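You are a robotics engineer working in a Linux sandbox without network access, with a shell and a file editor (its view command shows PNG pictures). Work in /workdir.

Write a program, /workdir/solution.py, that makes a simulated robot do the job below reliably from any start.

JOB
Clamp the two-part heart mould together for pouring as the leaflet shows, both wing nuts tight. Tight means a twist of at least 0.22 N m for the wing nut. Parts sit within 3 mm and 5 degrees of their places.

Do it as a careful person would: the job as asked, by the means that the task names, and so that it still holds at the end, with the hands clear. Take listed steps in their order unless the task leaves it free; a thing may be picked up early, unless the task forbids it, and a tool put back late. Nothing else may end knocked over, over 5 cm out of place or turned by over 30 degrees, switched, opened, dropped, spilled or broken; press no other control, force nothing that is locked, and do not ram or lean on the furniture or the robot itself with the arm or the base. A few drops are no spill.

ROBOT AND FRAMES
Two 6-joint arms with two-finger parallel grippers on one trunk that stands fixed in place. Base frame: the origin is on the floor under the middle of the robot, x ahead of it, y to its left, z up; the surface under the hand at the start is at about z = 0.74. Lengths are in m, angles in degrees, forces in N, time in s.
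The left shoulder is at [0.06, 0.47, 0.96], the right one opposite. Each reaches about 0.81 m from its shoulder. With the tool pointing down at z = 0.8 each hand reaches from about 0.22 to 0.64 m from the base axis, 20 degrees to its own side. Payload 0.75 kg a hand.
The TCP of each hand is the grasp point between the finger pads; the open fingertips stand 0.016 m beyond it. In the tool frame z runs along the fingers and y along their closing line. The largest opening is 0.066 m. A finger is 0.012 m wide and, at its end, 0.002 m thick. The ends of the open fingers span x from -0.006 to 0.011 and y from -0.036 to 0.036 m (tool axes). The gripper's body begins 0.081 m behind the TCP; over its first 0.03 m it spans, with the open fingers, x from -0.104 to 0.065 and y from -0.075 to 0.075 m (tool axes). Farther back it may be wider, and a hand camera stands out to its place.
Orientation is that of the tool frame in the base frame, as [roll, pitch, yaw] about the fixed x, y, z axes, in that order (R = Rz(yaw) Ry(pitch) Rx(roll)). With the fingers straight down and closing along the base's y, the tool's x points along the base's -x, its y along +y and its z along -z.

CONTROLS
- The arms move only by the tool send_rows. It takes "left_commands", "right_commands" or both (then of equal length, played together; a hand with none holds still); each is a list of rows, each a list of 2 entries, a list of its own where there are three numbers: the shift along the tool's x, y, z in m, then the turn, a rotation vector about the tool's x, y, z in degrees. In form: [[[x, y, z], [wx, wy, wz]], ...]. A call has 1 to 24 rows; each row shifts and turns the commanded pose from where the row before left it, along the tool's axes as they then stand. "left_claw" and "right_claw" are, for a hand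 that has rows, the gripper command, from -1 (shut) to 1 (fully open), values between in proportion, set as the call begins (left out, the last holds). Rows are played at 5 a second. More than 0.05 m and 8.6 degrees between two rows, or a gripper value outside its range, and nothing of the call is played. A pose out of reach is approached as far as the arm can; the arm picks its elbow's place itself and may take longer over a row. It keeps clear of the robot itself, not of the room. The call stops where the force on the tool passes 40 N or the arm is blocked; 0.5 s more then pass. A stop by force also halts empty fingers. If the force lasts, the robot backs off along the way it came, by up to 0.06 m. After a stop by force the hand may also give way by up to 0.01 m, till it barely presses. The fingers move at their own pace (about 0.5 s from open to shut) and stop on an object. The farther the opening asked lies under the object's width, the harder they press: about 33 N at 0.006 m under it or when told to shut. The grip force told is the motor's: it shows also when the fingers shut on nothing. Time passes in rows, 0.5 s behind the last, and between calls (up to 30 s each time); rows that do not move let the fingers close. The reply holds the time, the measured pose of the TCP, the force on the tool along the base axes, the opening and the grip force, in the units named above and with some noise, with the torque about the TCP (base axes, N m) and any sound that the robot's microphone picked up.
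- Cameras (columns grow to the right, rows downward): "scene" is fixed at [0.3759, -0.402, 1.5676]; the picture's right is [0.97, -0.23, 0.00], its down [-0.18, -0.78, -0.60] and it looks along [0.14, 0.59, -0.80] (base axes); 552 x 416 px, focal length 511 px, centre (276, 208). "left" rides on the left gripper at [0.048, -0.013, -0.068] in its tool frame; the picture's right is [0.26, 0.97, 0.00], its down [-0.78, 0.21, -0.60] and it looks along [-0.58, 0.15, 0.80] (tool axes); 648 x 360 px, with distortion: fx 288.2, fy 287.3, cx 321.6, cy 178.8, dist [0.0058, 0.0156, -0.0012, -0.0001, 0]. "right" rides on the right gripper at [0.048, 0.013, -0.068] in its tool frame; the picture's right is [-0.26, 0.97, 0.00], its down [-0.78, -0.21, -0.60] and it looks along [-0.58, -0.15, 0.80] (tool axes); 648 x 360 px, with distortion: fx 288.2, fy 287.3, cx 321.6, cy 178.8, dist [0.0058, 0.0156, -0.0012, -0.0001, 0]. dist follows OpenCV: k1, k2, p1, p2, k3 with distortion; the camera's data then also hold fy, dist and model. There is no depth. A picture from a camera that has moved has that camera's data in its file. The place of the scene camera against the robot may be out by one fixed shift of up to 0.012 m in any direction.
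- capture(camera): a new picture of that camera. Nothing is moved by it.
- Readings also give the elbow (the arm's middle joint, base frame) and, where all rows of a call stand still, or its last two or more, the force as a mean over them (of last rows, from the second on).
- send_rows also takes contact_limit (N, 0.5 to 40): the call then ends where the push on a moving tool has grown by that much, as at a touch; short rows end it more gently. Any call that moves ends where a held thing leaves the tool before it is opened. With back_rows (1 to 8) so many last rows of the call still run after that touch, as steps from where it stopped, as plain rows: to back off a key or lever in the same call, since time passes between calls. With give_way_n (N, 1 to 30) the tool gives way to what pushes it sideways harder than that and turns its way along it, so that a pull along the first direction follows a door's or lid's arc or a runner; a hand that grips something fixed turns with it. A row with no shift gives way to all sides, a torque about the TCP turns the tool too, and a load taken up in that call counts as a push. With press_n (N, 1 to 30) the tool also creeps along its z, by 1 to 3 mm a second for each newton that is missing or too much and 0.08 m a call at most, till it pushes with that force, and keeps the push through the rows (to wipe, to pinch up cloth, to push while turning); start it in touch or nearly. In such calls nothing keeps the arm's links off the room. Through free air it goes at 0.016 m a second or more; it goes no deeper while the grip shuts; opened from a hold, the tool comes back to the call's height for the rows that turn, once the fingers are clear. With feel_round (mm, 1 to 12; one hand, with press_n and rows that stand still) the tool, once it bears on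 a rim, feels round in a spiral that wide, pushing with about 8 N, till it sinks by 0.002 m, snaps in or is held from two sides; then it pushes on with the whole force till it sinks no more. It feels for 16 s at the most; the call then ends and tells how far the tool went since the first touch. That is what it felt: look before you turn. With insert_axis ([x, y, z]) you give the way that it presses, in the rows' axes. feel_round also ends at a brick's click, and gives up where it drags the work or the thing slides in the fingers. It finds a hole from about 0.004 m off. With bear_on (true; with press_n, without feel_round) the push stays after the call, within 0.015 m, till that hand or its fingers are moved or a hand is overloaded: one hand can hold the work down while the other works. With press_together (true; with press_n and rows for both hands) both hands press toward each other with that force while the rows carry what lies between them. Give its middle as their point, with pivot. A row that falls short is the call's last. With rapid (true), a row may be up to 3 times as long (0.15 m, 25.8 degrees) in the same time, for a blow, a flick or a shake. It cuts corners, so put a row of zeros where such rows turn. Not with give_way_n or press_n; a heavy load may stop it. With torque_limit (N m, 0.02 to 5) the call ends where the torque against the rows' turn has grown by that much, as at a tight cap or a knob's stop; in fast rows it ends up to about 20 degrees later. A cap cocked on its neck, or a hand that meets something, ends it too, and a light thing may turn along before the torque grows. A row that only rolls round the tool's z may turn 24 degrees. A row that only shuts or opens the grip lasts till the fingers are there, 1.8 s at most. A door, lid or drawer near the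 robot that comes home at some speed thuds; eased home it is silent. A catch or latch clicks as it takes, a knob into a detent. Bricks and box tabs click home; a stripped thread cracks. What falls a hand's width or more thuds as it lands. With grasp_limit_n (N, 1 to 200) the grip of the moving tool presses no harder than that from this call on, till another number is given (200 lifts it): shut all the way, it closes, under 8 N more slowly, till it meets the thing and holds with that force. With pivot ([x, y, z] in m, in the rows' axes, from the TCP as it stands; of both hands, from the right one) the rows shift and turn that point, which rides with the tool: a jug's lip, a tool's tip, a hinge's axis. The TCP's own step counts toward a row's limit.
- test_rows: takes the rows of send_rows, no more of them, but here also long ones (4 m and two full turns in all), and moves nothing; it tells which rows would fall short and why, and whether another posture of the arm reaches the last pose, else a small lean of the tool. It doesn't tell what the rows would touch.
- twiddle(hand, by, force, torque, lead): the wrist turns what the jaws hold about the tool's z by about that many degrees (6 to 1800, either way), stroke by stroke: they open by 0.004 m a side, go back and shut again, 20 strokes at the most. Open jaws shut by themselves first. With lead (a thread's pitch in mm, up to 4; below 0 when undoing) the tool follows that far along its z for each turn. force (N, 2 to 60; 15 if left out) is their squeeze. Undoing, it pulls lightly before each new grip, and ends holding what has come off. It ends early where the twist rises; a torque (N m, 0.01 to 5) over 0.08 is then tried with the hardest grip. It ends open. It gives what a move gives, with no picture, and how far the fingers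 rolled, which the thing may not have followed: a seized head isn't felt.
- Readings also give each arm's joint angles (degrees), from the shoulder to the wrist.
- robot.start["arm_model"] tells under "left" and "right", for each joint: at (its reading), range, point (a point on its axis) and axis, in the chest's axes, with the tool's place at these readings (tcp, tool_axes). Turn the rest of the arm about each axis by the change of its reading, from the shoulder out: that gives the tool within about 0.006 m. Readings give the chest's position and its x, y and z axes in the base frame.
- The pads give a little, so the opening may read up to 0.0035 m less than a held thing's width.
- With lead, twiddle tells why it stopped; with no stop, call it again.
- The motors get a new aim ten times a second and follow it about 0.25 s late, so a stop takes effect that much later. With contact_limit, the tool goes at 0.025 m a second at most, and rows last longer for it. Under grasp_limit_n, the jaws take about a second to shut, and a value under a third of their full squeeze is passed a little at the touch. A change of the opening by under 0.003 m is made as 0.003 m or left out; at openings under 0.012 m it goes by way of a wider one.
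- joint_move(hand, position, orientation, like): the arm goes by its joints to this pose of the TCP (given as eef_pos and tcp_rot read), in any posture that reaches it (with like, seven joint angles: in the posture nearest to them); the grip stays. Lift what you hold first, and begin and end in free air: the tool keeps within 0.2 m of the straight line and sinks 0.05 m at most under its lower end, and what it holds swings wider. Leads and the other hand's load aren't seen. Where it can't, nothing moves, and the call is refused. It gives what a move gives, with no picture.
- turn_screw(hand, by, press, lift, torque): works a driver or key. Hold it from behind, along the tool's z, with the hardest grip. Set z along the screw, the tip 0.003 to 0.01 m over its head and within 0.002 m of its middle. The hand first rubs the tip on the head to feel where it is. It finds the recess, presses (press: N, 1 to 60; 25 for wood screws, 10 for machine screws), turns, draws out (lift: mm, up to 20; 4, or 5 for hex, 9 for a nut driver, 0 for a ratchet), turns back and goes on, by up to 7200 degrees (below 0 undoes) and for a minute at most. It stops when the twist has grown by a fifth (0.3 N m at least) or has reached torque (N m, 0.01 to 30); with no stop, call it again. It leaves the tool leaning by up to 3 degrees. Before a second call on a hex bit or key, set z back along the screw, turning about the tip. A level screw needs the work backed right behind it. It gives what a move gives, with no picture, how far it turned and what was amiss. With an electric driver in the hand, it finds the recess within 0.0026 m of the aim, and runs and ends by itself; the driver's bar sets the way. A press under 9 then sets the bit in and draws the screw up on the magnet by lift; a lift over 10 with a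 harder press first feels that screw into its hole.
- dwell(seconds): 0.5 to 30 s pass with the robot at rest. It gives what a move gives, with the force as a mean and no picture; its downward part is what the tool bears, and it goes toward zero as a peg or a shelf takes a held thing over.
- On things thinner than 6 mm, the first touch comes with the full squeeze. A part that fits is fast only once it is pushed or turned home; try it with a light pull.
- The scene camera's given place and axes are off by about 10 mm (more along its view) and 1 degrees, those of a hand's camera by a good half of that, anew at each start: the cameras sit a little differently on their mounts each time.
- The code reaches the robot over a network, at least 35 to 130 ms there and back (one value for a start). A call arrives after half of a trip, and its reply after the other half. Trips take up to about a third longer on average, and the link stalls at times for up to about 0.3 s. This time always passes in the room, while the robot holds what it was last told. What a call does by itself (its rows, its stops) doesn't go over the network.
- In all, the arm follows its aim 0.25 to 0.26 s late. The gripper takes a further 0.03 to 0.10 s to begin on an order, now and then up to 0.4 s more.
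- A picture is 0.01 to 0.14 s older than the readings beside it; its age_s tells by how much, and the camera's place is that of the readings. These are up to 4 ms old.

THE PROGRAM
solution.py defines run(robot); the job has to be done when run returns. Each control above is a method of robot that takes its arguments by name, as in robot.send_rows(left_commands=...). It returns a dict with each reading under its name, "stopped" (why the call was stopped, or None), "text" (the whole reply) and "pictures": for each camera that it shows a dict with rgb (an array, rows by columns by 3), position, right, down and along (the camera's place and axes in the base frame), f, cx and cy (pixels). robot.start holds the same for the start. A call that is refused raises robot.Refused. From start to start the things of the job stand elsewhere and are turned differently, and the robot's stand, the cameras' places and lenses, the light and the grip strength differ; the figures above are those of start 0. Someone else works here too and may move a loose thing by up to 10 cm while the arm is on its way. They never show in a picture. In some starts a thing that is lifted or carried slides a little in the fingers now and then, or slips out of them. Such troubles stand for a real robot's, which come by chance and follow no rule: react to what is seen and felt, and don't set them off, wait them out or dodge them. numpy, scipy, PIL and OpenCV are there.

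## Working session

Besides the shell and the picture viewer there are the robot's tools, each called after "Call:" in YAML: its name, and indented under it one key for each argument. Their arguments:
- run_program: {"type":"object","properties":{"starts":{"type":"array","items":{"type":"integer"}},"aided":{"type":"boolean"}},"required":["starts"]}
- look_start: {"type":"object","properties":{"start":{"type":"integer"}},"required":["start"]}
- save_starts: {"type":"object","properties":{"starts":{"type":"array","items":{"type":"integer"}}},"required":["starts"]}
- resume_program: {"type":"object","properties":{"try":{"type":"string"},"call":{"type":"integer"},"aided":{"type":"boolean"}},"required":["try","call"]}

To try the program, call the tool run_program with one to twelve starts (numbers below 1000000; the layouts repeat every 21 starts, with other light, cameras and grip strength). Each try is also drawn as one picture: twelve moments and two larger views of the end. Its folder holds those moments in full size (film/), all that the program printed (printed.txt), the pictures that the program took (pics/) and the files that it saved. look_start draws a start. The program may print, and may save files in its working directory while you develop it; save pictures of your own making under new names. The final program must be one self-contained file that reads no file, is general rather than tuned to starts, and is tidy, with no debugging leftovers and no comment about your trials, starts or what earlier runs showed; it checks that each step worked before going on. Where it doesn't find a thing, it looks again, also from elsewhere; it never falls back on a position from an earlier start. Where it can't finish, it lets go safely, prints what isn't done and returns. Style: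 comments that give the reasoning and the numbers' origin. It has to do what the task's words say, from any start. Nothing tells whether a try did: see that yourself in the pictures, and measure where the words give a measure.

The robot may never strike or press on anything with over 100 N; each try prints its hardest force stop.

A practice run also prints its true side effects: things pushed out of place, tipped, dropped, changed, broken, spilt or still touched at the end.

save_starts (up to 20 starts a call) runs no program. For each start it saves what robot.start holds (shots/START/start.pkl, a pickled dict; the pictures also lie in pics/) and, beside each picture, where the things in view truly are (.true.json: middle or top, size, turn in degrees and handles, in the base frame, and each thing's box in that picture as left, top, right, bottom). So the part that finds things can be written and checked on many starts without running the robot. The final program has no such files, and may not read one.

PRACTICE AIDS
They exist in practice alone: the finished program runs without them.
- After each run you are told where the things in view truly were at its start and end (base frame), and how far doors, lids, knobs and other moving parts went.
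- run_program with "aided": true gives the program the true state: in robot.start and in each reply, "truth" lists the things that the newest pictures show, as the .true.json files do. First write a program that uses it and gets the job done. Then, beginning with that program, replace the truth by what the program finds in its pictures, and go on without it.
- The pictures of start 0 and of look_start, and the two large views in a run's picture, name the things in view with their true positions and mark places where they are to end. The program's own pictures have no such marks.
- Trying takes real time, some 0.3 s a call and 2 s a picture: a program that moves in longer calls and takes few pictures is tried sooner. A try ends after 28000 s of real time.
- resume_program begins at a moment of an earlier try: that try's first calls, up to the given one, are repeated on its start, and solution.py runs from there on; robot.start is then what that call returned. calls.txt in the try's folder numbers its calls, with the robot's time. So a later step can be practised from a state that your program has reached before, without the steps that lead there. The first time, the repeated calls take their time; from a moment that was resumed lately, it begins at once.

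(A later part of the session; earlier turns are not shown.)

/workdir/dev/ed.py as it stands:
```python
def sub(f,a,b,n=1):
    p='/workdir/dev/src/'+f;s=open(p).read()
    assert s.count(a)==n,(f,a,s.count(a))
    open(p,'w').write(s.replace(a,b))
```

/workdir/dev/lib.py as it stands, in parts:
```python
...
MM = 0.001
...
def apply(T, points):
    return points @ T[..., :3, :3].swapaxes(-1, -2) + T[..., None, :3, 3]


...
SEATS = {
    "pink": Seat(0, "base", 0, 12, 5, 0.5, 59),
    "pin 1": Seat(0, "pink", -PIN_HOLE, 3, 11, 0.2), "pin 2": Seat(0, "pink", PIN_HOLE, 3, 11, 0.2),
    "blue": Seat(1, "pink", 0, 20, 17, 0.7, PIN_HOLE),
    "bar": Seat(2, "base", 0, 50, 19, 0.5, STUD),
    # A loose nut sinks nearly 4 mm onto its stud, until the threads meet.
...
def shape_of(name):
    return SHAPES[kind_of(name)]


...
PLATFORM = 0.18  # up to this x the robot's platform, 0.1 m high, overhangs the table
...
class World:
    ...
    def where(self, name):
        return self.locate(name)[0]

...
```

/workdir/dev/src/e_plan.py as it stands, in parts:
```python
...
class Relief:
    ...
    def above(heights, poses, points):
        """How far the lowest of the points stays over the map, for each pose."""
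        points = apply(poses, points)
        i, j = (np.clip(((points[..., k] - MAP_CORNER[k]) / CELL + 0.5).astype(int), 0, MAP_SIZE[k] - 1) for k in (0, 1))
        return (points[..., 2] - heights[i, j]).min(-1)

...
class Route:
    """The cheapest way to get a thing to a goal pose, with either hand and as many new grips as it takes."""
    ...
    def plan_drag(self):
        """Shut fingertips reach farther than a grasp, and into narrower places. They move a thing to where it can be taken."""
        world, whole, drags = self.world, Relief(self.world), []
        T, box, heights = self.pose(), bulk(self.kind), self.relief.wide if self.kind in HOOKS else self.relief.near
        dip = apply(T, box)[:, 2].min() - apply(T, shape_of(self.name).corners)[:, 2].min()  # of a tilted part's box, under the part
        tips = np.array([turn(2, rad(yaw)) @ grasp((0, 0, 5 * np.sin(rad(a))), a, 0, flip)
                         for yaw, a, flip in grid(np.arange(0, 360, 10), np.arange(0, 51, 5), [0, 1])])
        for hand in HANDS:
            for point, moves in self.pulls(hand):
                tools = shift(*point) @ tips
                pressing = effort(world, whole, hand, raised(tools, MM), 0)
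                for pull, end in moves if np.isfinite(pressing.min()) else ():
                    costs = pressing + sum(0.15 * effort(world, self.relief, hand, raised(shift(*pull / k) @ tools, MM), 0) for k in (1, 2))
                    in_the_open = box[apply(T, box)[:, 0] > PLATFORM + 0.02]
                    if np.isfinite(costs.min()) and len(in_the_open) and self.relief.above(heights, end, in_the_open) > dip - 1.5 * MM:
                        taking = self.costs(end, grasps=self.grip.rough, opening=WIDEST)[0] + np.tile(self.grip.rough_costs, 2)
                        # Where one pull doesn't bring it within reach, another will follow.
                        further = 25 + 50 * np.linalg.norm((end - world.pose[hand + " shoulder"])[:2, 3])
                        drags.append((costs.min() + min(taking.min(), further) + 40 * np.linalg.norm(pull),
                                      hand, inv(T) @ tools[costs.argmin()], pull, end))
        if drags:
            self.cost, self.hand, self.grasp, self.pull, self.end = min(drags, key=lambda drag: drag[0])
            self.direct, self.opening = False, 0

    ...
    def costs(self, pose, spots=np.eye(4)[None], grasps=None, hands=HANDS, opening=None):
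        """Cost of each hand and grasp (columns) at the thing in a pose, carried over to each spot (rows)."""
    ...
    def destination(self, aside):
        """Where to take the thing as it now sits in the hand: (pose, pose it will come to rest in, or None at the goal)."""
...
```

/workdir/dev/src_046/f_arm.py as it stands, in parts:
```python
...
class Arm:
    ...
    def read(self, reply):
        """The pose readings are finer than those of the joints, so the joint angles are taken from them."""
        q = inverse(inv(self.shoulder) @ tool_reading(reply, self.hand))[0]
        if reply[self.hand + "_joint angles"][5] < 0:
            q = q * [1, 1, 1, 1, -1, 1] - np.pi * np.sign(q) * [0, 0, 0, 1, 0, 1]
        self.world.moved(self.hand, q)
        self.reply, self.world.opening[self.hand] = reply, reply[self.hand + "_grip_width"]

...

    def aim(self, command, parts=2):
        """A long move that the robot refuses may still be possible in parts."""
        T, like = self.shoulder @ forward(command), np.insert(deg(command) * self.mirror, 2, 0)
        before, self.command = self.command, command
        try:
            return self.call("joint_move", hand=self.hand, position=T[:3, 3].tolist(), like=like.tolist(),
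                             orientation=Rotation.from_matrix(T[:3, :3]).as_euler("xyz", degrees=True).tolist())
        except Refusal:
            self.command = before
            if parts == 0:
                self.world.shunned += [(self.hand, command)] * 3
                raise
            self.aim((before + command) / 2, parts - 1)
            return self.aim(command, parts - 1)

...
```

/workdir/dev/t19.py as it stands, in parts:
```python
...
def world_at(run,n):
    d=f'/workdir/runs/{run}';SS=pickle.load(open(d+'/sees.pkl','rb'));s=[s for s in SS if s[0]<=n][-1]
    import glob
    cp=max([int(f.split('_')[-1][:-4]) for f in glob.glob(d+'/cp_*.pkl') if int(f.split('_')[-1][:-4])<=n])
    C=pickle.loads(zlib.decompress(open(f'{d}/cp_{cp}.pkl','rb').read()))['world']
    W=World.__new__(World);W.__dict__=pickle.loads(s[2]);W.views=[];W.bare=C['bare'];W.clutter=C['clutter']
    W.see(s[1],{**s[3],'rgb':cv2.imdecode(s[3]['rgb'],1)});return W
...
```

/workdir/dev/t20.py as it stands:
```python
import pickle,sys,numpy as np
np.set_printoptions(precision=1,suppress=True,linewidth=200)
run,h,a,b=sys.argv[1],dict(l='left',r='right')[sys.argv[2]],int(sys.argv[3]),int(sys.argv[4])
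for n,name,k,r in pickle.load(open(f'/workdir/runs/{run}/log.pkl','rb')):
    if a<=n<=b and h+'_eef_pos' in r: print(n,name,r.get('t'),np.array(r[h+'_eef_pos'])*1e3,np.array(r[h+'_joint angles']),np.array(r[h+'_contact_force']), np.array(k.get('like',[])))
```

```bash
cd /workdir/dev; grep -h REFUSED ../runs/04[3-6]_start*/out.txt | python -c "
import sys,re,numpy as np
np.set_printoptions(precision=2,suppress=True,linewidth=200)
for l in sys.stdin:
    m=re.search(r'(\d+) REFUSED (.*?)\[(.*?)\] (\{.*)',l)
    try: a=eval(m[4])
    except Exception: print(l[:200]);continue
    like=np.delete(a['like'],2)*([-1,1,1,-1,1,-1] if a['hand']=='left' else 1)
    print(m[1],m[2][:20],a['hand'][0],np.array(m[3].split(),float).round(),like.round(),np.array(a['position']))
"; grep -c REFUSED ../runs/04[3-6]_start*/out.txt | grep -v ":0"; awk '$1>=220&&$1<=231' ../runs/046_start77/out.txt | grep travel; python t20.py 046_start77 l 222 231 | cut -c1-200
```

```text
287 it found no way ther r [ 28.  47.  31.  23.  71. 134.] [ 35.  39.  67. -14. 104. -23.] [ 0.43 -0.26  0.9 ]
287 it found no way ther r [ 28.  47.  31.  23.  71. 134.] [32. 42. 49.  4. 88. 55.] [ 0.52 -0.17  0.94]
39 it found no way ther l [-45.  27. 106.  41.  39.  93.] [ -34.   56.   30.  -31.   82. -110.] [0.52 0.04 0.93]
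40 it found no way ther l [-40.  43.  68.   5.  61.  -8.] [ -34.   56.   30.  -31.   82. -110.] [0.52 0.04 0.93]
250 it found no way ther r [  66.   46.   63.  -22.   45. -146.] [ 40.  52.  49.  21.  57. 127.] [ 0.52 -0.01  0.86]
250 it found no way ther r [  66.   46.   63.  -22.   45. -146.] [ 53.  48.  55.  -1.  51. -10.] [0.45 0.04 0.87]
252 it found no way ther r [ 53.  51.  56.  -1.  51. -10.] [ 40.  52.  49.  21.  57. 127.] [ 0.52 -0.01  0.86]
295 it found no way ther r [ 29.  46.  43.  11.  70. 148.] [  62.   27.   87.  -28.   52. -116.] [ 0.37 -0.05  0.9 ]
295 it found no way ther r [ 29.  46.  43.  11.  70. 148.] [45. 36. 64. -9. 61. 16.] [ 0.49 -0.07  0.93]
39 it found no way ther l [-46.  27. 105.  40.  40.  94.] [ -34.   57.   33.  -32.   78. -108.] [0.52 0.03 0.9 ]
40 it found no way ther l [-40.  44.  69.   4.  59.  -7.] [ -34.   57.   33.  -32.   78. -108.] [0.52 0.03 0.9 ]
647 it found no way ther r [ 23.  40.  86. -27.  33.  48.] [ 56.  41.  54.  18.  57. 138.] [0.37 0.09 0.95]
211 it found no way ther l [-33.  55.  54.  38.  55. 106.] [ -59.   41.   52.  -16.   52. -157.] [ 0.36 -0.11  0.98]
211 it found no way ther l [-33.  55.  54.  38.  55. 106.] [-46.  47.  52.  12.  53. -26.] [0.54 0.03 0.9 ]
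213 it found no way ther l [-46.  49.  53.  11.  53. -25.] [ -59.   41.   52.  -16.   52. -157.] [ 0.36 -0.11  0.98]
330 it found no way ther r [ 22.  50.  41.  29.  61. 121.] [ 62.  35.  66. -13. 114. -19.] [ 0.29 -0.14  0.96]
648 it found no way ther r [  18.   54.   45.  -18.   43. -155.] [ 51.  41.  69.  29.  35. 132.] [0.42 0.07 0.89]
648 it found no way ther r [  18.   54.   45.  -18.   43. -155.] [ 35.  46.  57.   6.  39. -11.] [ 0.61 -0.08  0.9 ]
650 it found no way ther r [ 35.  49.  56.   6.  40. -12.] [ 51.  41.  69.  29.  35. 132.] [0.42 0.07 0.89]
353 it found no way ther r [ 22.  52.  37.  28.  70. 110.] [15. 42. 77.  5. 93. 12.] [ 0.45 -0.35  0.83]
601 it found no way ther r [  22.   41.   82.  -20.   39. -139.] [ 56.  38.  56.  20.  51. -42.] [0.37 0.1  0.98]
632 it found no way ther l [ -45.   35.   91.  -19.   45. -122.] [-39.  43.  57.   5.  65. 151.] [0.53 0.1  0.9 ]
345 it found no way ther r [  35.   55.   54.  -17.   38. -151.] [21. 35. 83. 31. 82. 49.] [ 0.43 -0.22  0.87]
478 it found no way ther r [18. 49. 73. 49. 91. 33.] [ 63.  23. 115. -72.  57. -66.] [ 0.39 -0.18  0.88]
181 it found no way ther l [-35.  39.  84.  19.  45. 119.] [ -50.   49.   40.  -12.   82. -114.] [ 0.41 -0.02  0.92]
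182 it found no way ther l [-43.  46.  61.   3.  64.   3.] [ -50.   49.   40.  -12.   82. -114.] [ 0.41 -0.02  0.92]
204 it found no way ther l [-21.  46.  63.   6.  56. 152.] [ -59.   32.   88.  -16.   46. -130.] [ 0.29 -0.    0.85]
250 it found no way ther l [ -30.   47.   30.  -25.   76. -145.] [-55.  26. 101.  28.  20. 134.] [0.4  0.05 0.87]
250 it found no way ther l [ -30.   47.   30.  -25.   76. -145.] [-42.  35.  65.   2.  48.  -6.] [0.52 0.05 0.95]
250 it found no way ther l [ -30.   47.   30.  -25.   76. -145.] [-36.  40.  47. -11.  62. -75.] [0.56 0.07 1.  ]
252 it found no way ther l [ -29.   44.   30.  -25.   79. -146.] [-55.  26. 101.  29.  20. 134.] [0.4  0.05 0.87]
252 it found no way ther l [ -29.   44.   30.  -25.   79. -146.] [-42.  34.  66.   2.  49.  -6.] [0.52 0.06 0.96]
252 it found no way ther l [ -29.   44.   30.  -25.   79. -146.] [-36.  38.  48. -11.  64. -76.] [0.55 0.07 1.01]
254 it found no way ther l [ -29.   42.   28.  -25.   83. -148.] [-24.  47.  75. -16.  91. -24.] [0.41 0.26 0.8 ]
38 it found no way ther l [ -35.   38.   86.  -16.   49. -116.] [-62.  47.  55.   5.  62. 165.] [ 0.36 -0.06  0.87]
253 it found no way ther r [ 21.  48.  52.  29.  64. 111.] [ 37.  35.  60. -15. 101. -41.] [ 0.46 -0.23  0.96]
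171 it found no way ther l [-35.  40.  83.  19.  45. 119.] [ -50.   49.   40.  -12.   82. -115.] [ 0.41 -0.02  0.92]
172 it found no way ther l [-43.  46.  61.   3.  64.   3.] [ -50.   49.   40.  -12.   82. -115.] [ 0.41 -0.02  0.92]
226 it found no way ther l [-33.  55.  55.  39.  53. 106.] [ -59.   41.   52.  -15.   52. -156.] [ 0.37 -0.11  0.98]
226 it found no way ther l [-33.  55.  55.  39.  53. 106.] [-46.  46.  53.  12.  52. -25.] [0.54 0.03 0.9 ]
228 it found no way ther l [-46.  49.  53.  12.  53. -25.] [ -59.   41.   52.  -15.   52. -156.] [ 0.37 -0.11  0.98]
370 it found no way ther r [ 21.  53.  36.  32.  66. 115.] [ 58.  32.  71. -16. 111. -24.] [ 0.31 -0.17  0.96]
370 it found no way ther r [ 21.  53.  36.  32.  66. 115.] [40. 41. 53.  8. 89. 46.] [ 0.45 -0.11  0.93]
493 it found no way ther r [  19.   54.   68.   55.   58. -106.] [ 36.  42.  65.  46.  43. 106.] [ 0.52 -0.01  0.91]
324 it found no way ther r [ 29.  47.  40.   9.  71. 150.] [  62.   28.   87.  -28.   52. -115.] [ 0.37 -0.05  0.9 ]
324 it found no way ther r [ 29.  47.  40.   9.  71. 150.] [46. 36. 63. -9. 61. 17.] [ 0.49 -0.07  0.93]
176 it found no way ther l [-35.  37.  81.  19.  49. 120.] [ -50.   49.   40.  -12.   81. -114.] [ 0.41 -0.02  0.92]
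177 it found no way ther l [-43.  44.  60.   3.  66.   3.] [ -50.   49.   40.  -12.   81. -114.] [ 0.41 -0.02  0.92]
656 it found no way ther r [ 23.  49.  54. -31.  34.  77.] [  57.   34.   73.  -11.   52. -151.] [ 0.4  -0.01  0.9 ]
633 it found no way ther r [ 23.  56.  50.  13.  45. 156.] [  67.   29.   87.  -26.   38. -129.] [0.33 0.02 0.89]
633 it found no way ther r [ 23.  56.  50.  13.  45. 156.] [45. 41. 68. -7. 42. 13.] [ 0.51 -0.04  0.87]
39 it found no way ther l [-45.  27. 105.  41.  40.  94.] [ -34.   57.   33.  -32.   78. -108.] [0.52 0.03 0.9 ]
40 it found no way ther l [-40.  44.  69.   4.  59.  -6.] [ -34.   57.   33.  -32.   78. -108.] [0.52 0.03 0.9 ]
458 it found no way ther l [-67.  49.  64.  57.  84.  86.] [-35.  39.  74. -45.  97. -37.] [0.34 0.11 0.92]
225 it found no way ther l [ -30.   48.   29.  -24.   76. -145.] [-55.  26. 100.  27.  23. 135.] [0.4  0.05 0.87]
225 it found no way ther l [ -30.   48.   29.  -24.   76. -145.] [-42.  35.  65.   1.  49.  -5.] [0.52 0.05 0.95]
225 it found no way ther l [ -30.   48.   29.  -24.   76. -145.] [-36.  40.  47. -11.  62. -75.] [0.56 0.07 1.  ]
227 it found no way ther l [ -29.   45.   28.  -24.   80. -146.] [-55.  26. 100.  27.  23. 135.] [0.4  0.05 0.87]
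227 it found no way ther l [ -29.   45.   28.  -24.   80. -146.] [-42.  34.  64.   1.  51.  -5.] [0.52 0.06 0.96]
227 it found no way ther l [ -29.   45.   28.  -24.   80. -146.] [-36.  38.  47. -11.  65. -76.] [0.55 0.07 1.02]
229 it found no way ther l [ -29.   41.   30.  -25.   82. -147.] [-24.  47.  76. -16.  90. -24.] [0.41 0.26 0.8 ]
38 it found no way ther l [ -35.   38.   87.  -16.   48. -116.] [-62.  46.  56.   5.  62. 165.] [ 0.36 -0.06  0.87]
244 it found no way ther r [ 20.  44.  51.  35.  66. 109.] [ 39.  33.  68. -22. 106. -38.] [ 0.43 -0.26  0.96]
258 it found no way ther l [-40.  52.  53.  37.  58. 106.] [ -55.   31.   58.  -27.   67. -134.] [ 0.32 -0.06  1.03]
258 it found no way ther l [-40.  52.  53.  37.  58. 106.] [-48.  40.  55.   5.  62. -14.] [0.48 0.03 0.94]
260 it found no way ther l [-48.  43.  55.   6.  63. -14.] [ -55.   31.   58.  -27.   67. -134.] [ 0.32 -0.06  1.03]
369 it found no way ther r [ 22.  48.  45.  31.  61. 116.] [ 57.  33.  70. -15. 112. -23.] [ 0.32 -0.17  0.96]
266 it found no way ther r [ 28.  50.  40.  26.  61. 128.] [ 37.  32.  70. -13. 109. -22.] [ 0.4  -0.26  0.95]
../runs/043_start103/out.txt:2
../runs/043_start139/out.txt:2
../runs/043_start87/out.txt:3
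../runs/043_start91/out.txt:2
../runs/043_start97/out.txt:3
../runs/044_start101/out.txt:4
../runs/044_start104/out.txt:3
../runs/044_start181/out.txt:3
../runs/044_start89/out.txt:2
../runs/044_start90/out.txt:2
../runs/044_start93/out.txt:1
../runs/044_start98/out.txt:7
../runs/044_start99/out.txt:2
../runs/045_start132/out.txt:2
../runs/045_start143/out.txt:5
../runs/045_start159/out.txt:1
../runs/045_start196/out.txt:2
../runs/046_start132/out.txt:3
../runs/046_start157/out.txt:2
../runs/046_start202/out.txt:2
../runs/046_start62/out.txt:1
../runs/046_start77/out.txt:7
../runs/046_start78/out.txt:2
../runs/046_start80/out.txt:4
../runs/046_start82/out.txt:1
 224 travel 2 0.012
 227 travel 1 0.012
 229 travel 1 0.012
222 joint_move 201.4 [601.3  69.7 802.9] [ 29.9  62.1   0.   44.   30.6  49.8 130.9] [12.5 -7.5 -5. ] [ 30.   59.4   0.   44.   30.4  49.9 131.2]
223 dwell 202.5 [601.1  69.8 803.1] [ 29.9  62.1   0.   44.   30.5  49.8 130.9] [16.6 -8.3 -6.2] []
225 joint_move 204.0 [ 577.7   84.9 1023.3] [ 29.5  47.7   0.   29.3  24.3  76.3 144.7] [ 0.5 -0.4 -5.6] [ 29.5  44.7   0.   29.7  24.2  75.7 144.7]
226 joint_move 204.9 [ 575.4   86.4 1024.2] [ 29.5  47.    0.   30.5  24.3  76.2 144.7] [ 19.6 -11.7   3.9] [ 29.4  44.9   0.   29.6  24.6  76.6 145.1]
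227 joint_move 205.8 [ 566.5   91.3 1052.1] [ 29.4  45.2   0.   28.3  24.3  79.8 146. ] [ 2.7 -1.7 -4.1] [ 29.3  42.    0.   29.2  24.4  78.9 145.9]
228 joint_move 206.7 [ 563.8   93.  1054.4] [ 29.4  43.7   0.   30.8  24.4  78.9 145.7] [ 19.5 -11.2   5.4] [ 29.3  41.4   0.   30.5  24.9  78.8 145.6]
229 joint_move 207.6 [ 553.5   99.6 1081.3] [ 29.2  41.5   0.   29.6  24.8  82.  146.8] [ 1.  -1.9 -3.8] [ 29.1  39.4   0.   28.3  24.5  82.5 147. ]
230 joint_move 210.2 [515.2 170.3 908.3] [26.1 44.8  0.  52.  20.2 86.7 85.8] [10.8 -3.6  1. ] [26.3 43.   0.  52.3 20.  86.3 85.6]
231 joint_move 211.7 [411.8 258.8 795.5] [23.4 47.   0.  76.2 15.6 89.7 24.1] [-0.4  0.   1.6] [23.6 46.5  0.  76.4 15.5 90.1 24.1]
```

```bash
cd /workdir/dev; cat > /tmp/e.py <<'E'
from ed import sub
sub('f_arm.py','def aim(self, command, parts=2):','def aim(self, command, halvings=3):')
sub('f_arm.py','''            if parts == 0:
''','''            if halvings == 0:
''')
sub('f_arm.py','''            self.aim((before + command) / 2, parts - 1)
            return self.aim(command, parts - 1)''','''            self.aim((before + command) / 2, halvings - 1)
            return self.aim(command, halvings - 1)''')
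sub('e_plan.py','''        dip = apply(T, box)[:, 2].min() - apply(T, shape_of(self.name).corners)[:, 2].min()  # of a tilted part's box, under the part
''','''        dip = apply(T, box)[:, 2].min() - apply(T, shape_of(self.name).corners)[:, 2].min()  # of a tilted part's box, under the part
        box = box[apply(T, box)[:, 0] > PLATFORM + 0.02]  # the rest may slide along under the platform
''')
sub('e_plan.py','''                    in_the_open = box[apply(T, box)[:, 0] > PLATFORM + 0.02]
                    if np.isfinite(costs.min()) and len(in_the_open) and self.relief.above(heights, end, in_the_open) > dip - 1.5 * MM:
''','''                    if np.isfinite(costs.min()) and len(box) and self.relief.above(heights, end, box) > dip - 1.5 * MM:
''')
E
PYTHONPATH=. python /tmp/e.py; ./mk.py tr=10 n=1400; cp -r src src_047
cat > t34.py <<'E'
# relay choices with the new cost, replayed at the 'destination' events of old runs
import sys,glob,re,time
from t19 import *
for run in sys.argv[1:]:
    L=open(f'/workdir/runs/{run}/out.txt').read().splitlines();name=None
    for l in L:
        m=re.search(r'(\d+) route (\w+(?: \d)?) (left|right) ([\d.]+) (\w+)',l)
        if m: n0,name,hand,cost,rough=int(m[1]),m[2],m[3],m[4],m[5]
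        m=re.search(r'(\d+) destination \[ *([-\d.]+) +([-\d.]+).*False',l)
        if m and float(m[2])<0.31:
            W=world_at(run,n0);R=Route(W,name,W.where(SEATS[name].host)@SEATS[name].pose)
            W2=world_at(run,int(m[1]));R.world=W2
            if W2.parent[name]!=R.hand: print(run,n0,name,cost,'->',round(R.cost,1),'other hand');continue
            p,r=R.destination(False)
            print(run,n0,name,cost,'->',round(R.cost,1),(m[2],m[3]),'->',p[:2,3],flush=True)
E
export OMP_NUM_THREADS=1; python t34.py 046_start62 046_start134 046_start163 046_start80 > /tmp/a.txt 2>&1 & python t34.py 045_start130 045_start143 044_start101 044_start104 045_start170 045_start171 045_start196 > /tmp/b.txt 2>&1; wait; cat /tmp/a.txt /tmp/b.txt
```

```text
046_start62 210 bar 16.8 -> 16.8 ('0.27', '0.23') -> [0.39 0.23]
046_start62 265 bar 14.6 -> 14.6 ('0.3', '0.28') -> [0.36 0.26]
046_start134 257 bar 15.0 -> 15.0 ('0.27', '-0.2') -> [0.36 0.38]
046_start134 286 bar 14.6 -> 14.6 ('0.3', '0.04') -> [0.36 0.41]
046_start163 281 bar 13.7 -> 13.7 ('0.3', '0.01') -> [0.3  0.02]
046_start80 353 bar 18.2 -> 18.2 ('0.3', '-0.26') -> [ 0.33 -0.31]
045_start130 209 blue 4.7 -> 5.3 ('0.28', '-0.') -> [ 0.33 -0.  ]
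045_start143 354 bar 19.7 -> 19.8 ('0.3', '-0.26') -> [ 0.33 -0.28]
044_start101 314 bar 20.5 -> 20.8 ('0.27', '-0.23') -> [ 0.33 -0.28]
044_start104 416 nut 2 8.3 -> 8.5 ('0.28', '0.13') -> [0.28 0.13]
045_start170 440 nut 1 7.1 -> 7.1 ('0.29', '-0.18') -> [ 0.38 -0.36]
```

Call:
run_program:
  starts: [188,176,185,184,169,173,161,223,210,221,180,172]
  aided: true

```text
start 188: the program ran to its end; ended at 941 s after 831 calls; force stops 0; side effects: none; picture: runs/047_start188/film.png
truly, at the start (base frame, m): clamp base middle [0.418, 0.067, 0.774], turned 60.0 degrees; pink mould half middle [0.418, 0.302, 0.75], turned -68.0 degrees; core pin middle [0.551, -0.105, 0.765], turned -97.0 degrees; core pin middle [0.547, -0.145, 0.765], turned -97.0 degrees; blue mould half middle [0.579, 0.308, 0.749], turned 138.0 degrees; clamp bar middle [0.595, 0.101, 0.756], turned -108.0 degrees; pouring funnel middle [0.744, -0.299, 0.765], turned -36.0 degrees; wing nut middle [0.547, -0.263, 0.748], turned -151.0 degrees; wing nut middle [0.41, -0.088, 0.748], turned -124.0 degrees; clamp bar rest middle [0.595, 0.101, 0.746], turned -108.0 degrees; cottage ridge beam middle [0.514, 0.41, 0.746], turned -90.0 degrees; parts block middle [0.546, -0.15, 0.75], turned -97.0 degrees
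truly, at the end (base frame, m): clamp base middle [0.417, 0.068, 0.774], turned 59.0 degrees; pink mould half middle [0.417, 0.068, 0.762], turned 59.0 degrees; blue mould half middle [0.417, 0.068, 0.781], turned 59.0 degrees; clamp bar middle [0.417, 0.068, 0.794], turned 59.0 degrees; pouring funnel middle [0.417, 0.067, 0.805], turned 6.0 degrees; wing nut middle [0.457, 0.135, 0.808], turned -178.0 degrees; wing nut middle [0.376, 0.001, 0.808], turned 140.0 degrees; cottage ridge beam middle [0.514, 0.41, 0.746], turned -90.0 degrees; cottage roof slab middle [0.514, 0.483, 0.754], turned 90.0 degrees; cottage roof slab middle [0.514, 0.562, 0.754], turned -90.0 degrees

start 176: the program ran to its end; ended at 819 s after 689 calls; force stops 0; side effects: none; picture: runs/047_start176/film.png
truly, at the start (base frame, m): clamp base middle [0.426, -0.039, 0.774], turned 154.0 degrees; pink mould half middle [0.415, 0.115, 0.75], turned 166.0 degrees; core pin middle [0.579, -0.137, 0.765], turned -90.0 degrees; core pin middle [0.579, -0.177, 0.765], turned -90.0 degrees; blue mould half middle [0.578, 0.226, 0.749], turned 20.0 degrees; clamp bar middle [0.601, 0.069, 0.756], turned -94.0 degrees; pouring funnel middle [0.33, -0.248, 0.765], turned 82.0 degrees; wing nut middle [0.507, -0.243, 0.748], turned 73.0 degrees; wing nut middle [0.656, -0.195, 0.748], turned -44.0 degrees; parts block middle [0.579, -0.182, 0.75], turned -90.0 degrees; clamp bar rest middle [0.601, 0.069, 0.746], turned -94.0 degrees; cottage ridge beam middle [0.514, 0.411, 0.746], turned -90.0 degrees
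truly, at the end (base frame, m): clamp base middle [0.426, -0.04, 0.774], turned 153.0 degrees; pink mould half middle [0.426, -0.04, 0.762], turned 153.0 degrees; blue mould half middle [0.425, -0.039, 0.781], turned -27.0 degrees; clamp bar middle [0.425, -0.04, 0.794], turned -27.0 degrees; pouring funnel middle [0.425, -0.039, 0.805], turned -37.0 degrees; wing nut middle [0.356, -0.004, 0.808], turned 26.0 degrees; wing nut middle [0.495, -0.075, 0.808], turned 99.0 degrees; cottage ridge beam middle [0.514, 0.411, 0.746], turned -90.0 degrees; cottage roof slab middle [0.514, 0.483, 0.754], turned 90.0 degrees; cottage roof slab middle [0.514, 0.563, 0.754], turned -90.0 degrees

start 185: the program ran to its end; ended at 392 s after 439 calls; force stops 6, the hardest at 52 N; side effects: hm bar is still touched; picture: runs/047_start185/film.png
truly, at the start (base frame, m): clamp base middle [0.444, -0.038, 0.774], turned 107.0 degrees; pink mould half middle [0.428, 0.147, 0.75], turned 28.0 degrees; core pin middle [0.689, -0.201, 0.765], turned -86.0 degrees; core pin middle [0.691, -0.241, 0.765], turned -86.0 degrees; blue mould half middle [0.68, 0.208, 0.749], turned 59.0 degrees; clamp bar middle [0.652, -0.054, 0.756], turned -74.0 degrees; pouring funnel middle [0.489, -0.223, 0.765], turned -154.0 degrees; wing nut middle [0.415, -0.376, 0.748], turned 61.0 degrees; wing nut middle [0.41, -0.271, 0.748], turned 93.0 degrees; parts block middle [0.692, -0.246, 0.75], turned -86.0 degrees; clamp bar rest middle [0.652, -0.054, 0.746], turned -74.0 degrees
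truly, at the end (base frame, m): clamp base middle [0.444, -0.038, 0.774], turned 107.0 degrees; pink mould half middle [0.445, -0.039, 0.762], turned 107.0 degrees; core pin middle [0.454, -0.068, 0.772], turned 8.0 degrees; blue mould half middle [0.445, -0.038, 0.781], turned 107.0 degrees; clamp bar middle [0.552, -0.114, 0.818], turned -85.0 degrees; pouring funnel middle [0.489, -0.223, 0.765], turned -154.0 degrees; wing nut middle [0.415, -0.376, 0.748], turned 61.0 degrees; parts block middle [0.692, -0.245, 0.75], turned -86.0 degrees; clamp bar rest middle [0.642, -0.047, 0.746], turned -79.0 degrees; heart mould leaflet middle [0.857, -0.14, 0.873], turned -84.0 degrees; cottage roof slab middle [0.564, 0.433, 0.754], turned 90.0 degrees; cottage ridge beam middle [0.564, 0.36, 0.746], turned -90.0 degrees; cottage roof slab middle [0.564, 0.512, 0.754], turned -90.0 degrees

start 184: the program ran to its end; ended at 987 s after 838 calls; force stops 0; side effects: none; picture: runs/047_start184/film.png
truly, at the start (base frame, m): clamp base middle [0.431, -0.055, 0.774], turned 174.0 degrees; pink mould half middle [0.325, 0.265, 0.75], turned -2.0 degrees; blue mould half middle [0.558, 0.266, 0.749], turned -139.0 degrees; clamp bar middle [0.624, 0.011, 0.756], turned -79.0 degrees; pouring funnel middle [0.559, -0.353, 0.765], turned 66.0 degrees; wing nut middle [0.627, -0.181, 0.748], turned 127.0 degrees; wing nut middle [0.726, -0.24, 0.748], turned -56.0 degrees; parts block middle [0.533, -0.219, 0.75], turned -89.0 degrees; clamp bar rest middle [0.624, 0.011, 0.746], turned -79.0 degrees; cottage ridge beam middle [0.514, 0.36, 0.746], turned -90.0 degrees
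truly, at the end (base frame, m): clamp base middle [0.431, -0.055, 0.774], turned 173.0 degrees; pink mould half middle [0.432, -0.055, 0.762], turned -7.0 degrees; blue mould half middle [0.432, -0.054, 0.781], turned -7.0 degrees; clamp bar middle [0.432, -0.055, 0.794], turned 173.0 degrees; pouring funnel middle [0.432, -0.054, 0.805], turned 173.0 degrees; wing nut middle [0.354, -0.046, 0.808], turned -8.0 degrees; wing nut middle [0.509, -0.064, 0.808], turned -5.0 degrees; cottage roof slab middle [0.514, 0.433, 0.754], turned 90.0 degrees; cottage ridge beam middle [0.514, 0.36, 0.746], turned -90.0 degrees; parts block middle [0.534, -0.219, 0.75], turned -90.0 degrees

start 169: the program ran to its end; ended at 774 s after 631 calls; force stops 0; side effects: none; picture: runs/047_start169/film.png
truly, at the start (base frame, m): clamp base middle [0.341, 0.02, 0.774], turned 141.0 degrees; pink mould half middle [0.339, 0.224, 0.75], turned 92.0 degrees; core pin middle [0.559, -0.171, 0.765], turned -126.0 degrees; core pin middle [0.536, -0.204, 0.765], turned -126.0 degrees; blue mould half middle [0.567, 0.227, 0.749], turned -99.0 degrees; clamp bar middle [0.617, -0.018, 0.756], turned -66.0 degrees; pouring funnel middle [0.512, -0.371, 0.765], turned 27.0 degrees; wing nut middle [0.522, 0.123, 0.748], turned 12.0 degrees; wing nut middle [0.298, -0.332, 0.748], turned 161.0 degrees; parts block middle [0.533, -0.208, 0.75], turned -126.0 degrees; clamp bar rest middle [0.617, -0.018, 0.746], turned -66.0 degrees; cottage ridge beam middle [0.514, 0.36, 0.746], turned -90.0 degrees
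truly, at the end (base frame, m): clamp base middle [0.341, 0.02, 0.774], turned 141.0 degrees; pink mould half middle [0.342, 0.02, 0.762], turned 141.0 degrees; blue mould half middle [0.343, 0.02, 0.781], turned -39.0 degrees; clamp bar middle [0.342, 0.021, 0.794], turned 141.0 degrees; pouring funnel middle [0.512, -0.371, 0.765], turned 27.0 degrees; wing nut middle [0.519, 0.125, 0.748], turned -18.0 degrees; wing nut middle [0.402, -0.029, 0.809], turned -36.0 degrees; clamp bar rest middle [0.621, -0.017, 0.746], turned -63.0 degrees; cottage ridge beam middle [0.514, 0.36, 0.746], turned -90.0 degrees; cottage roof heart middle [0.649, 0.372, 0.764], turned -90.0 degrees; cottage roof slab middle [0.514, 0.433, 0.754], turned 90.0 degrees; heart mould leaflet middle [0.816, 0.041, 0.873], turned -85.0 degrees; cottage chimney middle [0.649, 0.447, 0.756], turned -90.0 degrees; parts block middle [0.534, -0.207, 0.75], turned -126.0 degrees; cottage roof slab middle [0.514, 0.512, 0.754], turned -90.0 degrees

start 173: the program ran to its end; ended at 933 s after 780 calls; force stops 0; side effects: none; picture: runs/047_start173/film.png
truly, at the start (base frame, m): clamp base middle [0.404, 0.005, 0.774], turned 32.0 degrees; pink mould half middle [0.316, 0.217, 0.75], turned 80.0 degrees; core pin middle [0.562, -0.143, 0.765], turned -102.0 degrees; core pin middle [0.554, -0.182, 0.765], turned -102.0 degrees; blue mould half middle [0.446, 0.295, 0.749], turned 67.0 degrees; clamp bar middle [0.594, 0.045, 0.756], turned -93.0 degrees; pouring funnel middle [0.289, -0.246, 0.765], turned 37.0 degrees; wing nut middle [0.635, -0.105, 0.748], turned 95.0 degrees; wing nut middle [0.571, -0.324, 0.748], turned 21.0 degrees; parts block middle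 [0.553, -0.187, 0.75], turned -102.0 degrees
truly, at the end (base frame, m): clamp base middle [0.404, 0.005, 0.774], turned 32.0 degrees; pink mould half middle [0.404, 0.005, 0.762], turned -148.0 degrees; blue mould half middle [0.404, 0.006, 0.781], turned -148.0 degrees; clamp bar middle [0.404, 0.006, 0.794], turned -148.0 degrees; pouring funnel middle [0.405, 0.006, 0.805], turned -179.0 degrees; wing nut middle [0.338, -0.036, 0.808], turned -178.0 degrees; wing nut middle [0.47, 0.047, 0.808], turned 67.0 degrees; cottage ridge beam middle [0.514, 0.411, 0.746], turned -90.0 degrees; cottage roof slab middle [0.514, 0.483, 0.754], turned 90.0 degrees

start 161: the program ran to its end; ended at 848 s after 699 calls; force stops 0; side effects: none; picture: runs/047_start161/film.png
truly, at the start (base frame, m): clamp base middle [0.429, 0.015, 0.774], turned 142.0 degrees; pink mould half middle [0.439, 0.228, 0.75], turned 42.0 degrees; core pin middle [0.633, -0.181, 0.765], turned -95.0 degrees; core pin middle [0.629, -0.22, 0.765], turned -95.0 degrees; blue mould half middle [0.598, 0.239, 0.749], turned 85.0 degrees; clamp bar middle [0.618, 0.02, 0.756], turned -69.0 degrees; pouring funnel middle [0.452, -0.275, 0.765], turned 13.0 degrees; wing nut middle [0.526, -0.221, 0.748], turned 55.0 degrees; wing nut middle [0.408, -0.173, 0.748], turned 25.0 degrees; parts block middle [0.629, -0.225, 0.75], turned -95.0 degrees
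truly, at the end (base frame, m): clamp base middle [0.43, 0.015, 0.774], turned 142.0 degrees; pink mould half middle [0.43, 0.014, 0.762], turned 142.0 degrees; blue mould half middle [0.43, 0.015, 0.781], turned 141.0 degrees; clamp bar middle [0.431, 0.015, 0.794], turned -38.0 degrees; pouring funnel middle [0.43, 0.015, 0.805], turned 177.0 degrees; wing nut middle [0.369, 0.063, 0.808], turned 9.0 degrees; wing nut middle [0.492, -0.033, 0.808], turned 132.0 degrees; cottage roof slab middle [0.514, 0.433, 0.754], turned 90.0 degrees; cottage ridge beam middle [0.514, 0.36, 0.746], turned -90.0 degrees

start 223: the program ran to its end; ended at 918 s after 816 calls; force stops 0; side effects: none; picture: runs/047_start223/film.png
truly, at the start (base frame, m): clamp base middle [0.514, 0.022, 0.774], turned -102.0 degrees; pink mould half middle [0.45, 0.191, 0.75], turned 10.0 degrees; core pin middle [0.529, -0.233, 0.765], turned -87.0 degrees; core pin middle [0.531, -0.273, 0.765], turned -87.0 degrees; blue mould half middle [0.596, 0.22, 0.749], turned 99.0 degrees; clamp bar middle [0.647, -0.066, 0.756], turned -75.0 degrees; pouring funnel middle [0.365, -0.132, 0.765], turned 170.0 degrees; wing nut middle [0.599, -0.305, 0.748], turned -99.0 degrees; wing nut middle [0.451, -0.209, 0.748], turned 173.0 degrees
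truly, at the end (base frame, m): clamp base middle [0.515, 0.022, 0.774], turned -103.0 degrees; pink mould half middle [0.515, 0.022, 0.762], turned -103.0 degrees; blue mould half middle [0.515, 0.022, 0.781], turned 77.0 degrees; clamp bar middle [0.515, 0.023, 0.794], turned -103.0 degrees; pouring funnel middle [0.515, 0.022, 0.805], turned 50.0 degrees; wing nut middle [0.532, 0.098, 0.808], turned 150.0 degrees; wing nut middle [0.498, -0.054, 0.808], turned 106.0 degrees; cottage ridge beam middle [0.514, 0.36, 0.746], turned -90.0 degrees; parts block middle [0.529, -0.277, 0.75], turned -86.0 degrees

start 210: the program ran to its end; ended at 988 s after 832 calls; force stops 0; side effects: none; picture: runs/047_start210/film.png
truly, at the start (base frame, m): clamp base middle [0.487, 0.135, 0.774], turned -87.0 degrees; pink mould half middle [0.378, 0.087, 0.75], turned 82.0 degrees; core pin middle [0.553, -0.101, 0.765], turned -107.0 degrees; core pin middle [0.541, -0.139, 0.765], turned -107.0 degrees; blue mould half middle [0.559, 0.323, 0.749], turned 8.0 degrees; clamp bar middle [0.589, 0.068, 0.756], turned -93.0 degrees; pouring funnel middle [0.425, -0.075, 0.765], turned 125.0 degrees; wing nut middle [0.352, -0.027, 0.748], turned -154.0 degrees; wing nut middle [0.645, -0.175, 0.748], turned 172.0 degrees; parts block middle [0.54, -0.144, 0.75], turned -107.0 degrees; clamp bar rest middle [0.589, 0.068, 0.746], turned -93.0 degrees
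truly, at the end (base frame, m): clamp base middle [0.487, 0.136, 0.774], turned -87.0 degrees; pink mould half middle [0.487, 0.136, 0.762], turned 93.0 degrees; blue mould half middle [0.488, 0.136, 0.781], turned 93.0 degrees; clamp bar middle [0.487, 0.136, 0.794], turned -87.0 degrees; pouring funnel middle [0.487, 0.136, 0.805], turned 102.0 degrees; wing nut middle [0.491, 0.058, 0.808], turned 64.0 degrees; wing nut middle [0.483, 0.214, 0.808], turned 22.0 degrees; cottage ridge beam middle [0.514, 0.511, 0.746], turned -90.0 degrees; cottage roof slab middle [0.514, 0.583, 0.754], turned 90.0 degrees; cottage roof slab middle [0.514, 0.663, 0.754], turned -90.0 degrees

start 221: the program ran to its end; ended at 1001 s after 814 calls; force stops 0; side effects: none; picture: runs/047_start221/film.png
truly, at the start (base frame, m): clamp base middle [0.355, -0.049, 0.774], turned -2.0 degrees; pink mould half middle [0.386, 0.21, 0.75], turned -65.0 degrees; core pin middle [0.555, -0.234, 0.765], turned -108.0 degrees; core pin middle [0.542, -0.272, 0.765], turned -108.0 degrees; blue mould half middle [0.582, 0.161, 0.749], turned -79.0 degrees; clamp bar middle [0.64, -0.088, 0.756], turned -60.0 degrees; pouring funnel middle [0.519, -0.097, 0.765], turned 137.0 degrees; wing nut middle [0.451, -0.277, 0.748], turned -62.0 degrees; wing nut middle [0.68, -0.271, 0.748], turned 127.0 degrees; cottage ridge beam middle [0.514, 0.311, 0.746], turned -90.0 degrees; parts block middle [0.541, -0.277, 0.75], turned -108.0 degrees; cottage roof slab middle [0.514, 0.383, 0.754], turned 90.0 degrees; cottage roof heart middle [0.649, 0.323, 0.764], turned -90.0 degrees; clamp bar rest middle [0.64, -0.088, 0.746], turned -60.0 degrees; cottage roof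 slab middle [0.514, 0.463, 0.754], turned -90.0 degrees; cottage chimney middle [0.649, 0.398, 0.756], turned -90.0 degrees
truly, at the end (base frame, m): clamp base middle [0.354, -0.05, 0.774], turned -3.0 degrees; pink mould half middle [0.355, -0.05, 0.762], turned 177.0 degrees; core pin middle [0.385, -0.052, 0.772], turned -14.0 degrees; core pin middle [0.324, -0.048, 0.772], turned 26.0 degrees; blue mould half middle [0.355, -0.05, 0.781], turned -3.0 degrees; clamp bar middle [0.355, -0.05, 0.794], turned 177.0 degrees; wing nut middle [0.276, -0.045, 0.808], turned 119.0 degrees; cottage roof slab middle [0.514, 0.463, 0.754], turned -90.0 degrees; cottage roof slab middle [0.514, 0.383, 0.754], turned 90.0 degrees; cottage base middle [0.519, 0.598, 0.752], turned -90.0 degrees; parts block middle [0.541, -0.277, 0.75], turned -108.0 degrees

start 180: the program ran to its end; ended at 887 s after 766 calls; force stops 0; side effects: none; picture: runs/047_start180/film.png
truly, at the start (base frame, m): clamp base middle [0.444, 0.001, 0.774], turned -10.0 degrees; pink mould half middle [0.416, 0.188, 0.75], turned 6.0 degrees; core pin middle [0.528, -0.299, 0.765], turned -89.0 degrees; core pin middle [0.529, -0.339, 0.765], turned -89.0 degrees; blue mould half middle [0.582, 0.202, 0.749], turned 55.0 degrees; clamp bar middle [0.623, -0.04, 0.756], turned -89.0 degrees; pouring funnel middle [0.423, -0.135, 0.765], turned -25.0 degrees; wing nut middle [0.28, -0.255, 0.748], turned -139.0 degrees; wing nut middle [0.558, -0.146, 0.748], turned 2.0 degrees; parts block middle [0.529, -0.344, 0.75], turned -89.0 degrees; cottage ridge beam middle [0.514, 0.31, 0.746], turned -90.0 degrees; clamp bar rest middle [0.623, -0.04, 0.746],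 turned -89.0 degrees; cottage roof slab middle [0.514, 0.383, 0.754], turned 90.0 degrees
truly, at the end (base frame, m): clamp base middle [0.444, 0.002, 0.774], turned -12.0 degrees; pink mould half middle [0.445, 0.002, 0.762], turned -12.0 degrees; blue mould half middle [0.445, 0.002, 0.781], turned -12.0 degrees; clamp bar middle [0.444, 0.003, 0.794], turned 168.0 degrees; pouring funnel middle [0.444, 0.002, 0.805], turned -138.0 degrees; wing nut middle [0.521, -0.014, 0.808], turned 148.0 degrees; wing nut middle [0.368, 0.019, 0.808], turned 9.0 degrees; cottage roof slab middle [0.514, 0.462, 0.754], turned -90.0 degrees; cottage roof slab middle [0.514, 0.383, 0.754], turned 90.0 degrees; parts block middle [0.528, -0.345, 0.75], turned -90.0 degrees; cottage ridge beam middle [0.514, 0.31, 0.746], turned -90.0 degrees; cottage base middle [0.519, 0.597, 0.752], turned -90.0 degrees

start 172: the program ran to its end; ended at 941 s after 801 calls; force stops 0; side effects: none; picture: runs/047_start172/film.png
truly, at the start (base frame, m): clamp base middle [0.362, -0.111, 0.774], turned 174.0 degrees; pink mould half middle [0.449, 0.196, 0.75], turned -87.0 degrees; core pin middle [0.508, -0.221, 0.765], turned -77.0 degrees; core pin middle [0.517, -0.26, 0.765], turned -77.0 degrees; blue mould half middle [0.576, 0.112, 0.749], turned 131.0 degrees; clamp bar middle [0.622, -0.165, 0.756], turned -81.0 degrees; pouring funnel middle [0.389, -0.241, 0.765], turned -139.0 degrees; wing nut middle [0.43, 0.02, 0.748], turned 6.0 degrees; wing nut middle [0.513, -0.383, 0.748], turned -99.0 degrees; parts block middle [0.518, -0.265, 0.75], turned -77.0 degrees; cottage ridge beam middle [0.514, 0.31, 0.746], turned -90.0 degrees; clamp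 bar rest middle [0.622, -0.165, 0.746], turned -81.0 degrees; cottage roof slab middle [0.514, 0.383, 0.754], turned 90.0 degrees; cottage roof heart middle [0.649, 0.322, 0.764], turned -90.0 degrees
truly, at the end (base frame, m): clamp base middle [0.361, -0.111, 0.774], turned 173.0 degrees; pink mould half middle [0.362, -0.11, 0.762], turned -7.0 degrees; blue mould half middle [0.362, -0.11, 0.781], turned 173.0 degrees; clamp bar middle [0.361, -0.11, 0.794], turned 173.0 degrees; pouring funnel middle [0.361, -0.109, 0.805], turned 24.0 degrees; wing nut middle [0.284, -0.102, 0.808], turned 2.0 degrees; wing nut middle [0.439, -0.12, 0.808], turned 12.0 degrees; cottage roof slab middle [0.514, 0.462, 0.754], turned -90.0 degrees; cottage roof slab middle [0.514, 0.383, 0.754], turned 90.0 degrees; cottage ridge beam middle [0.514, 0.31, 0.746], turned -90.0 degrees; parts block middle [0.518, -0.266, 0.75], turned -77.0 degrees; cottage base middle [0.519, 0.597, 0.752], turned -90.0 degrees
```

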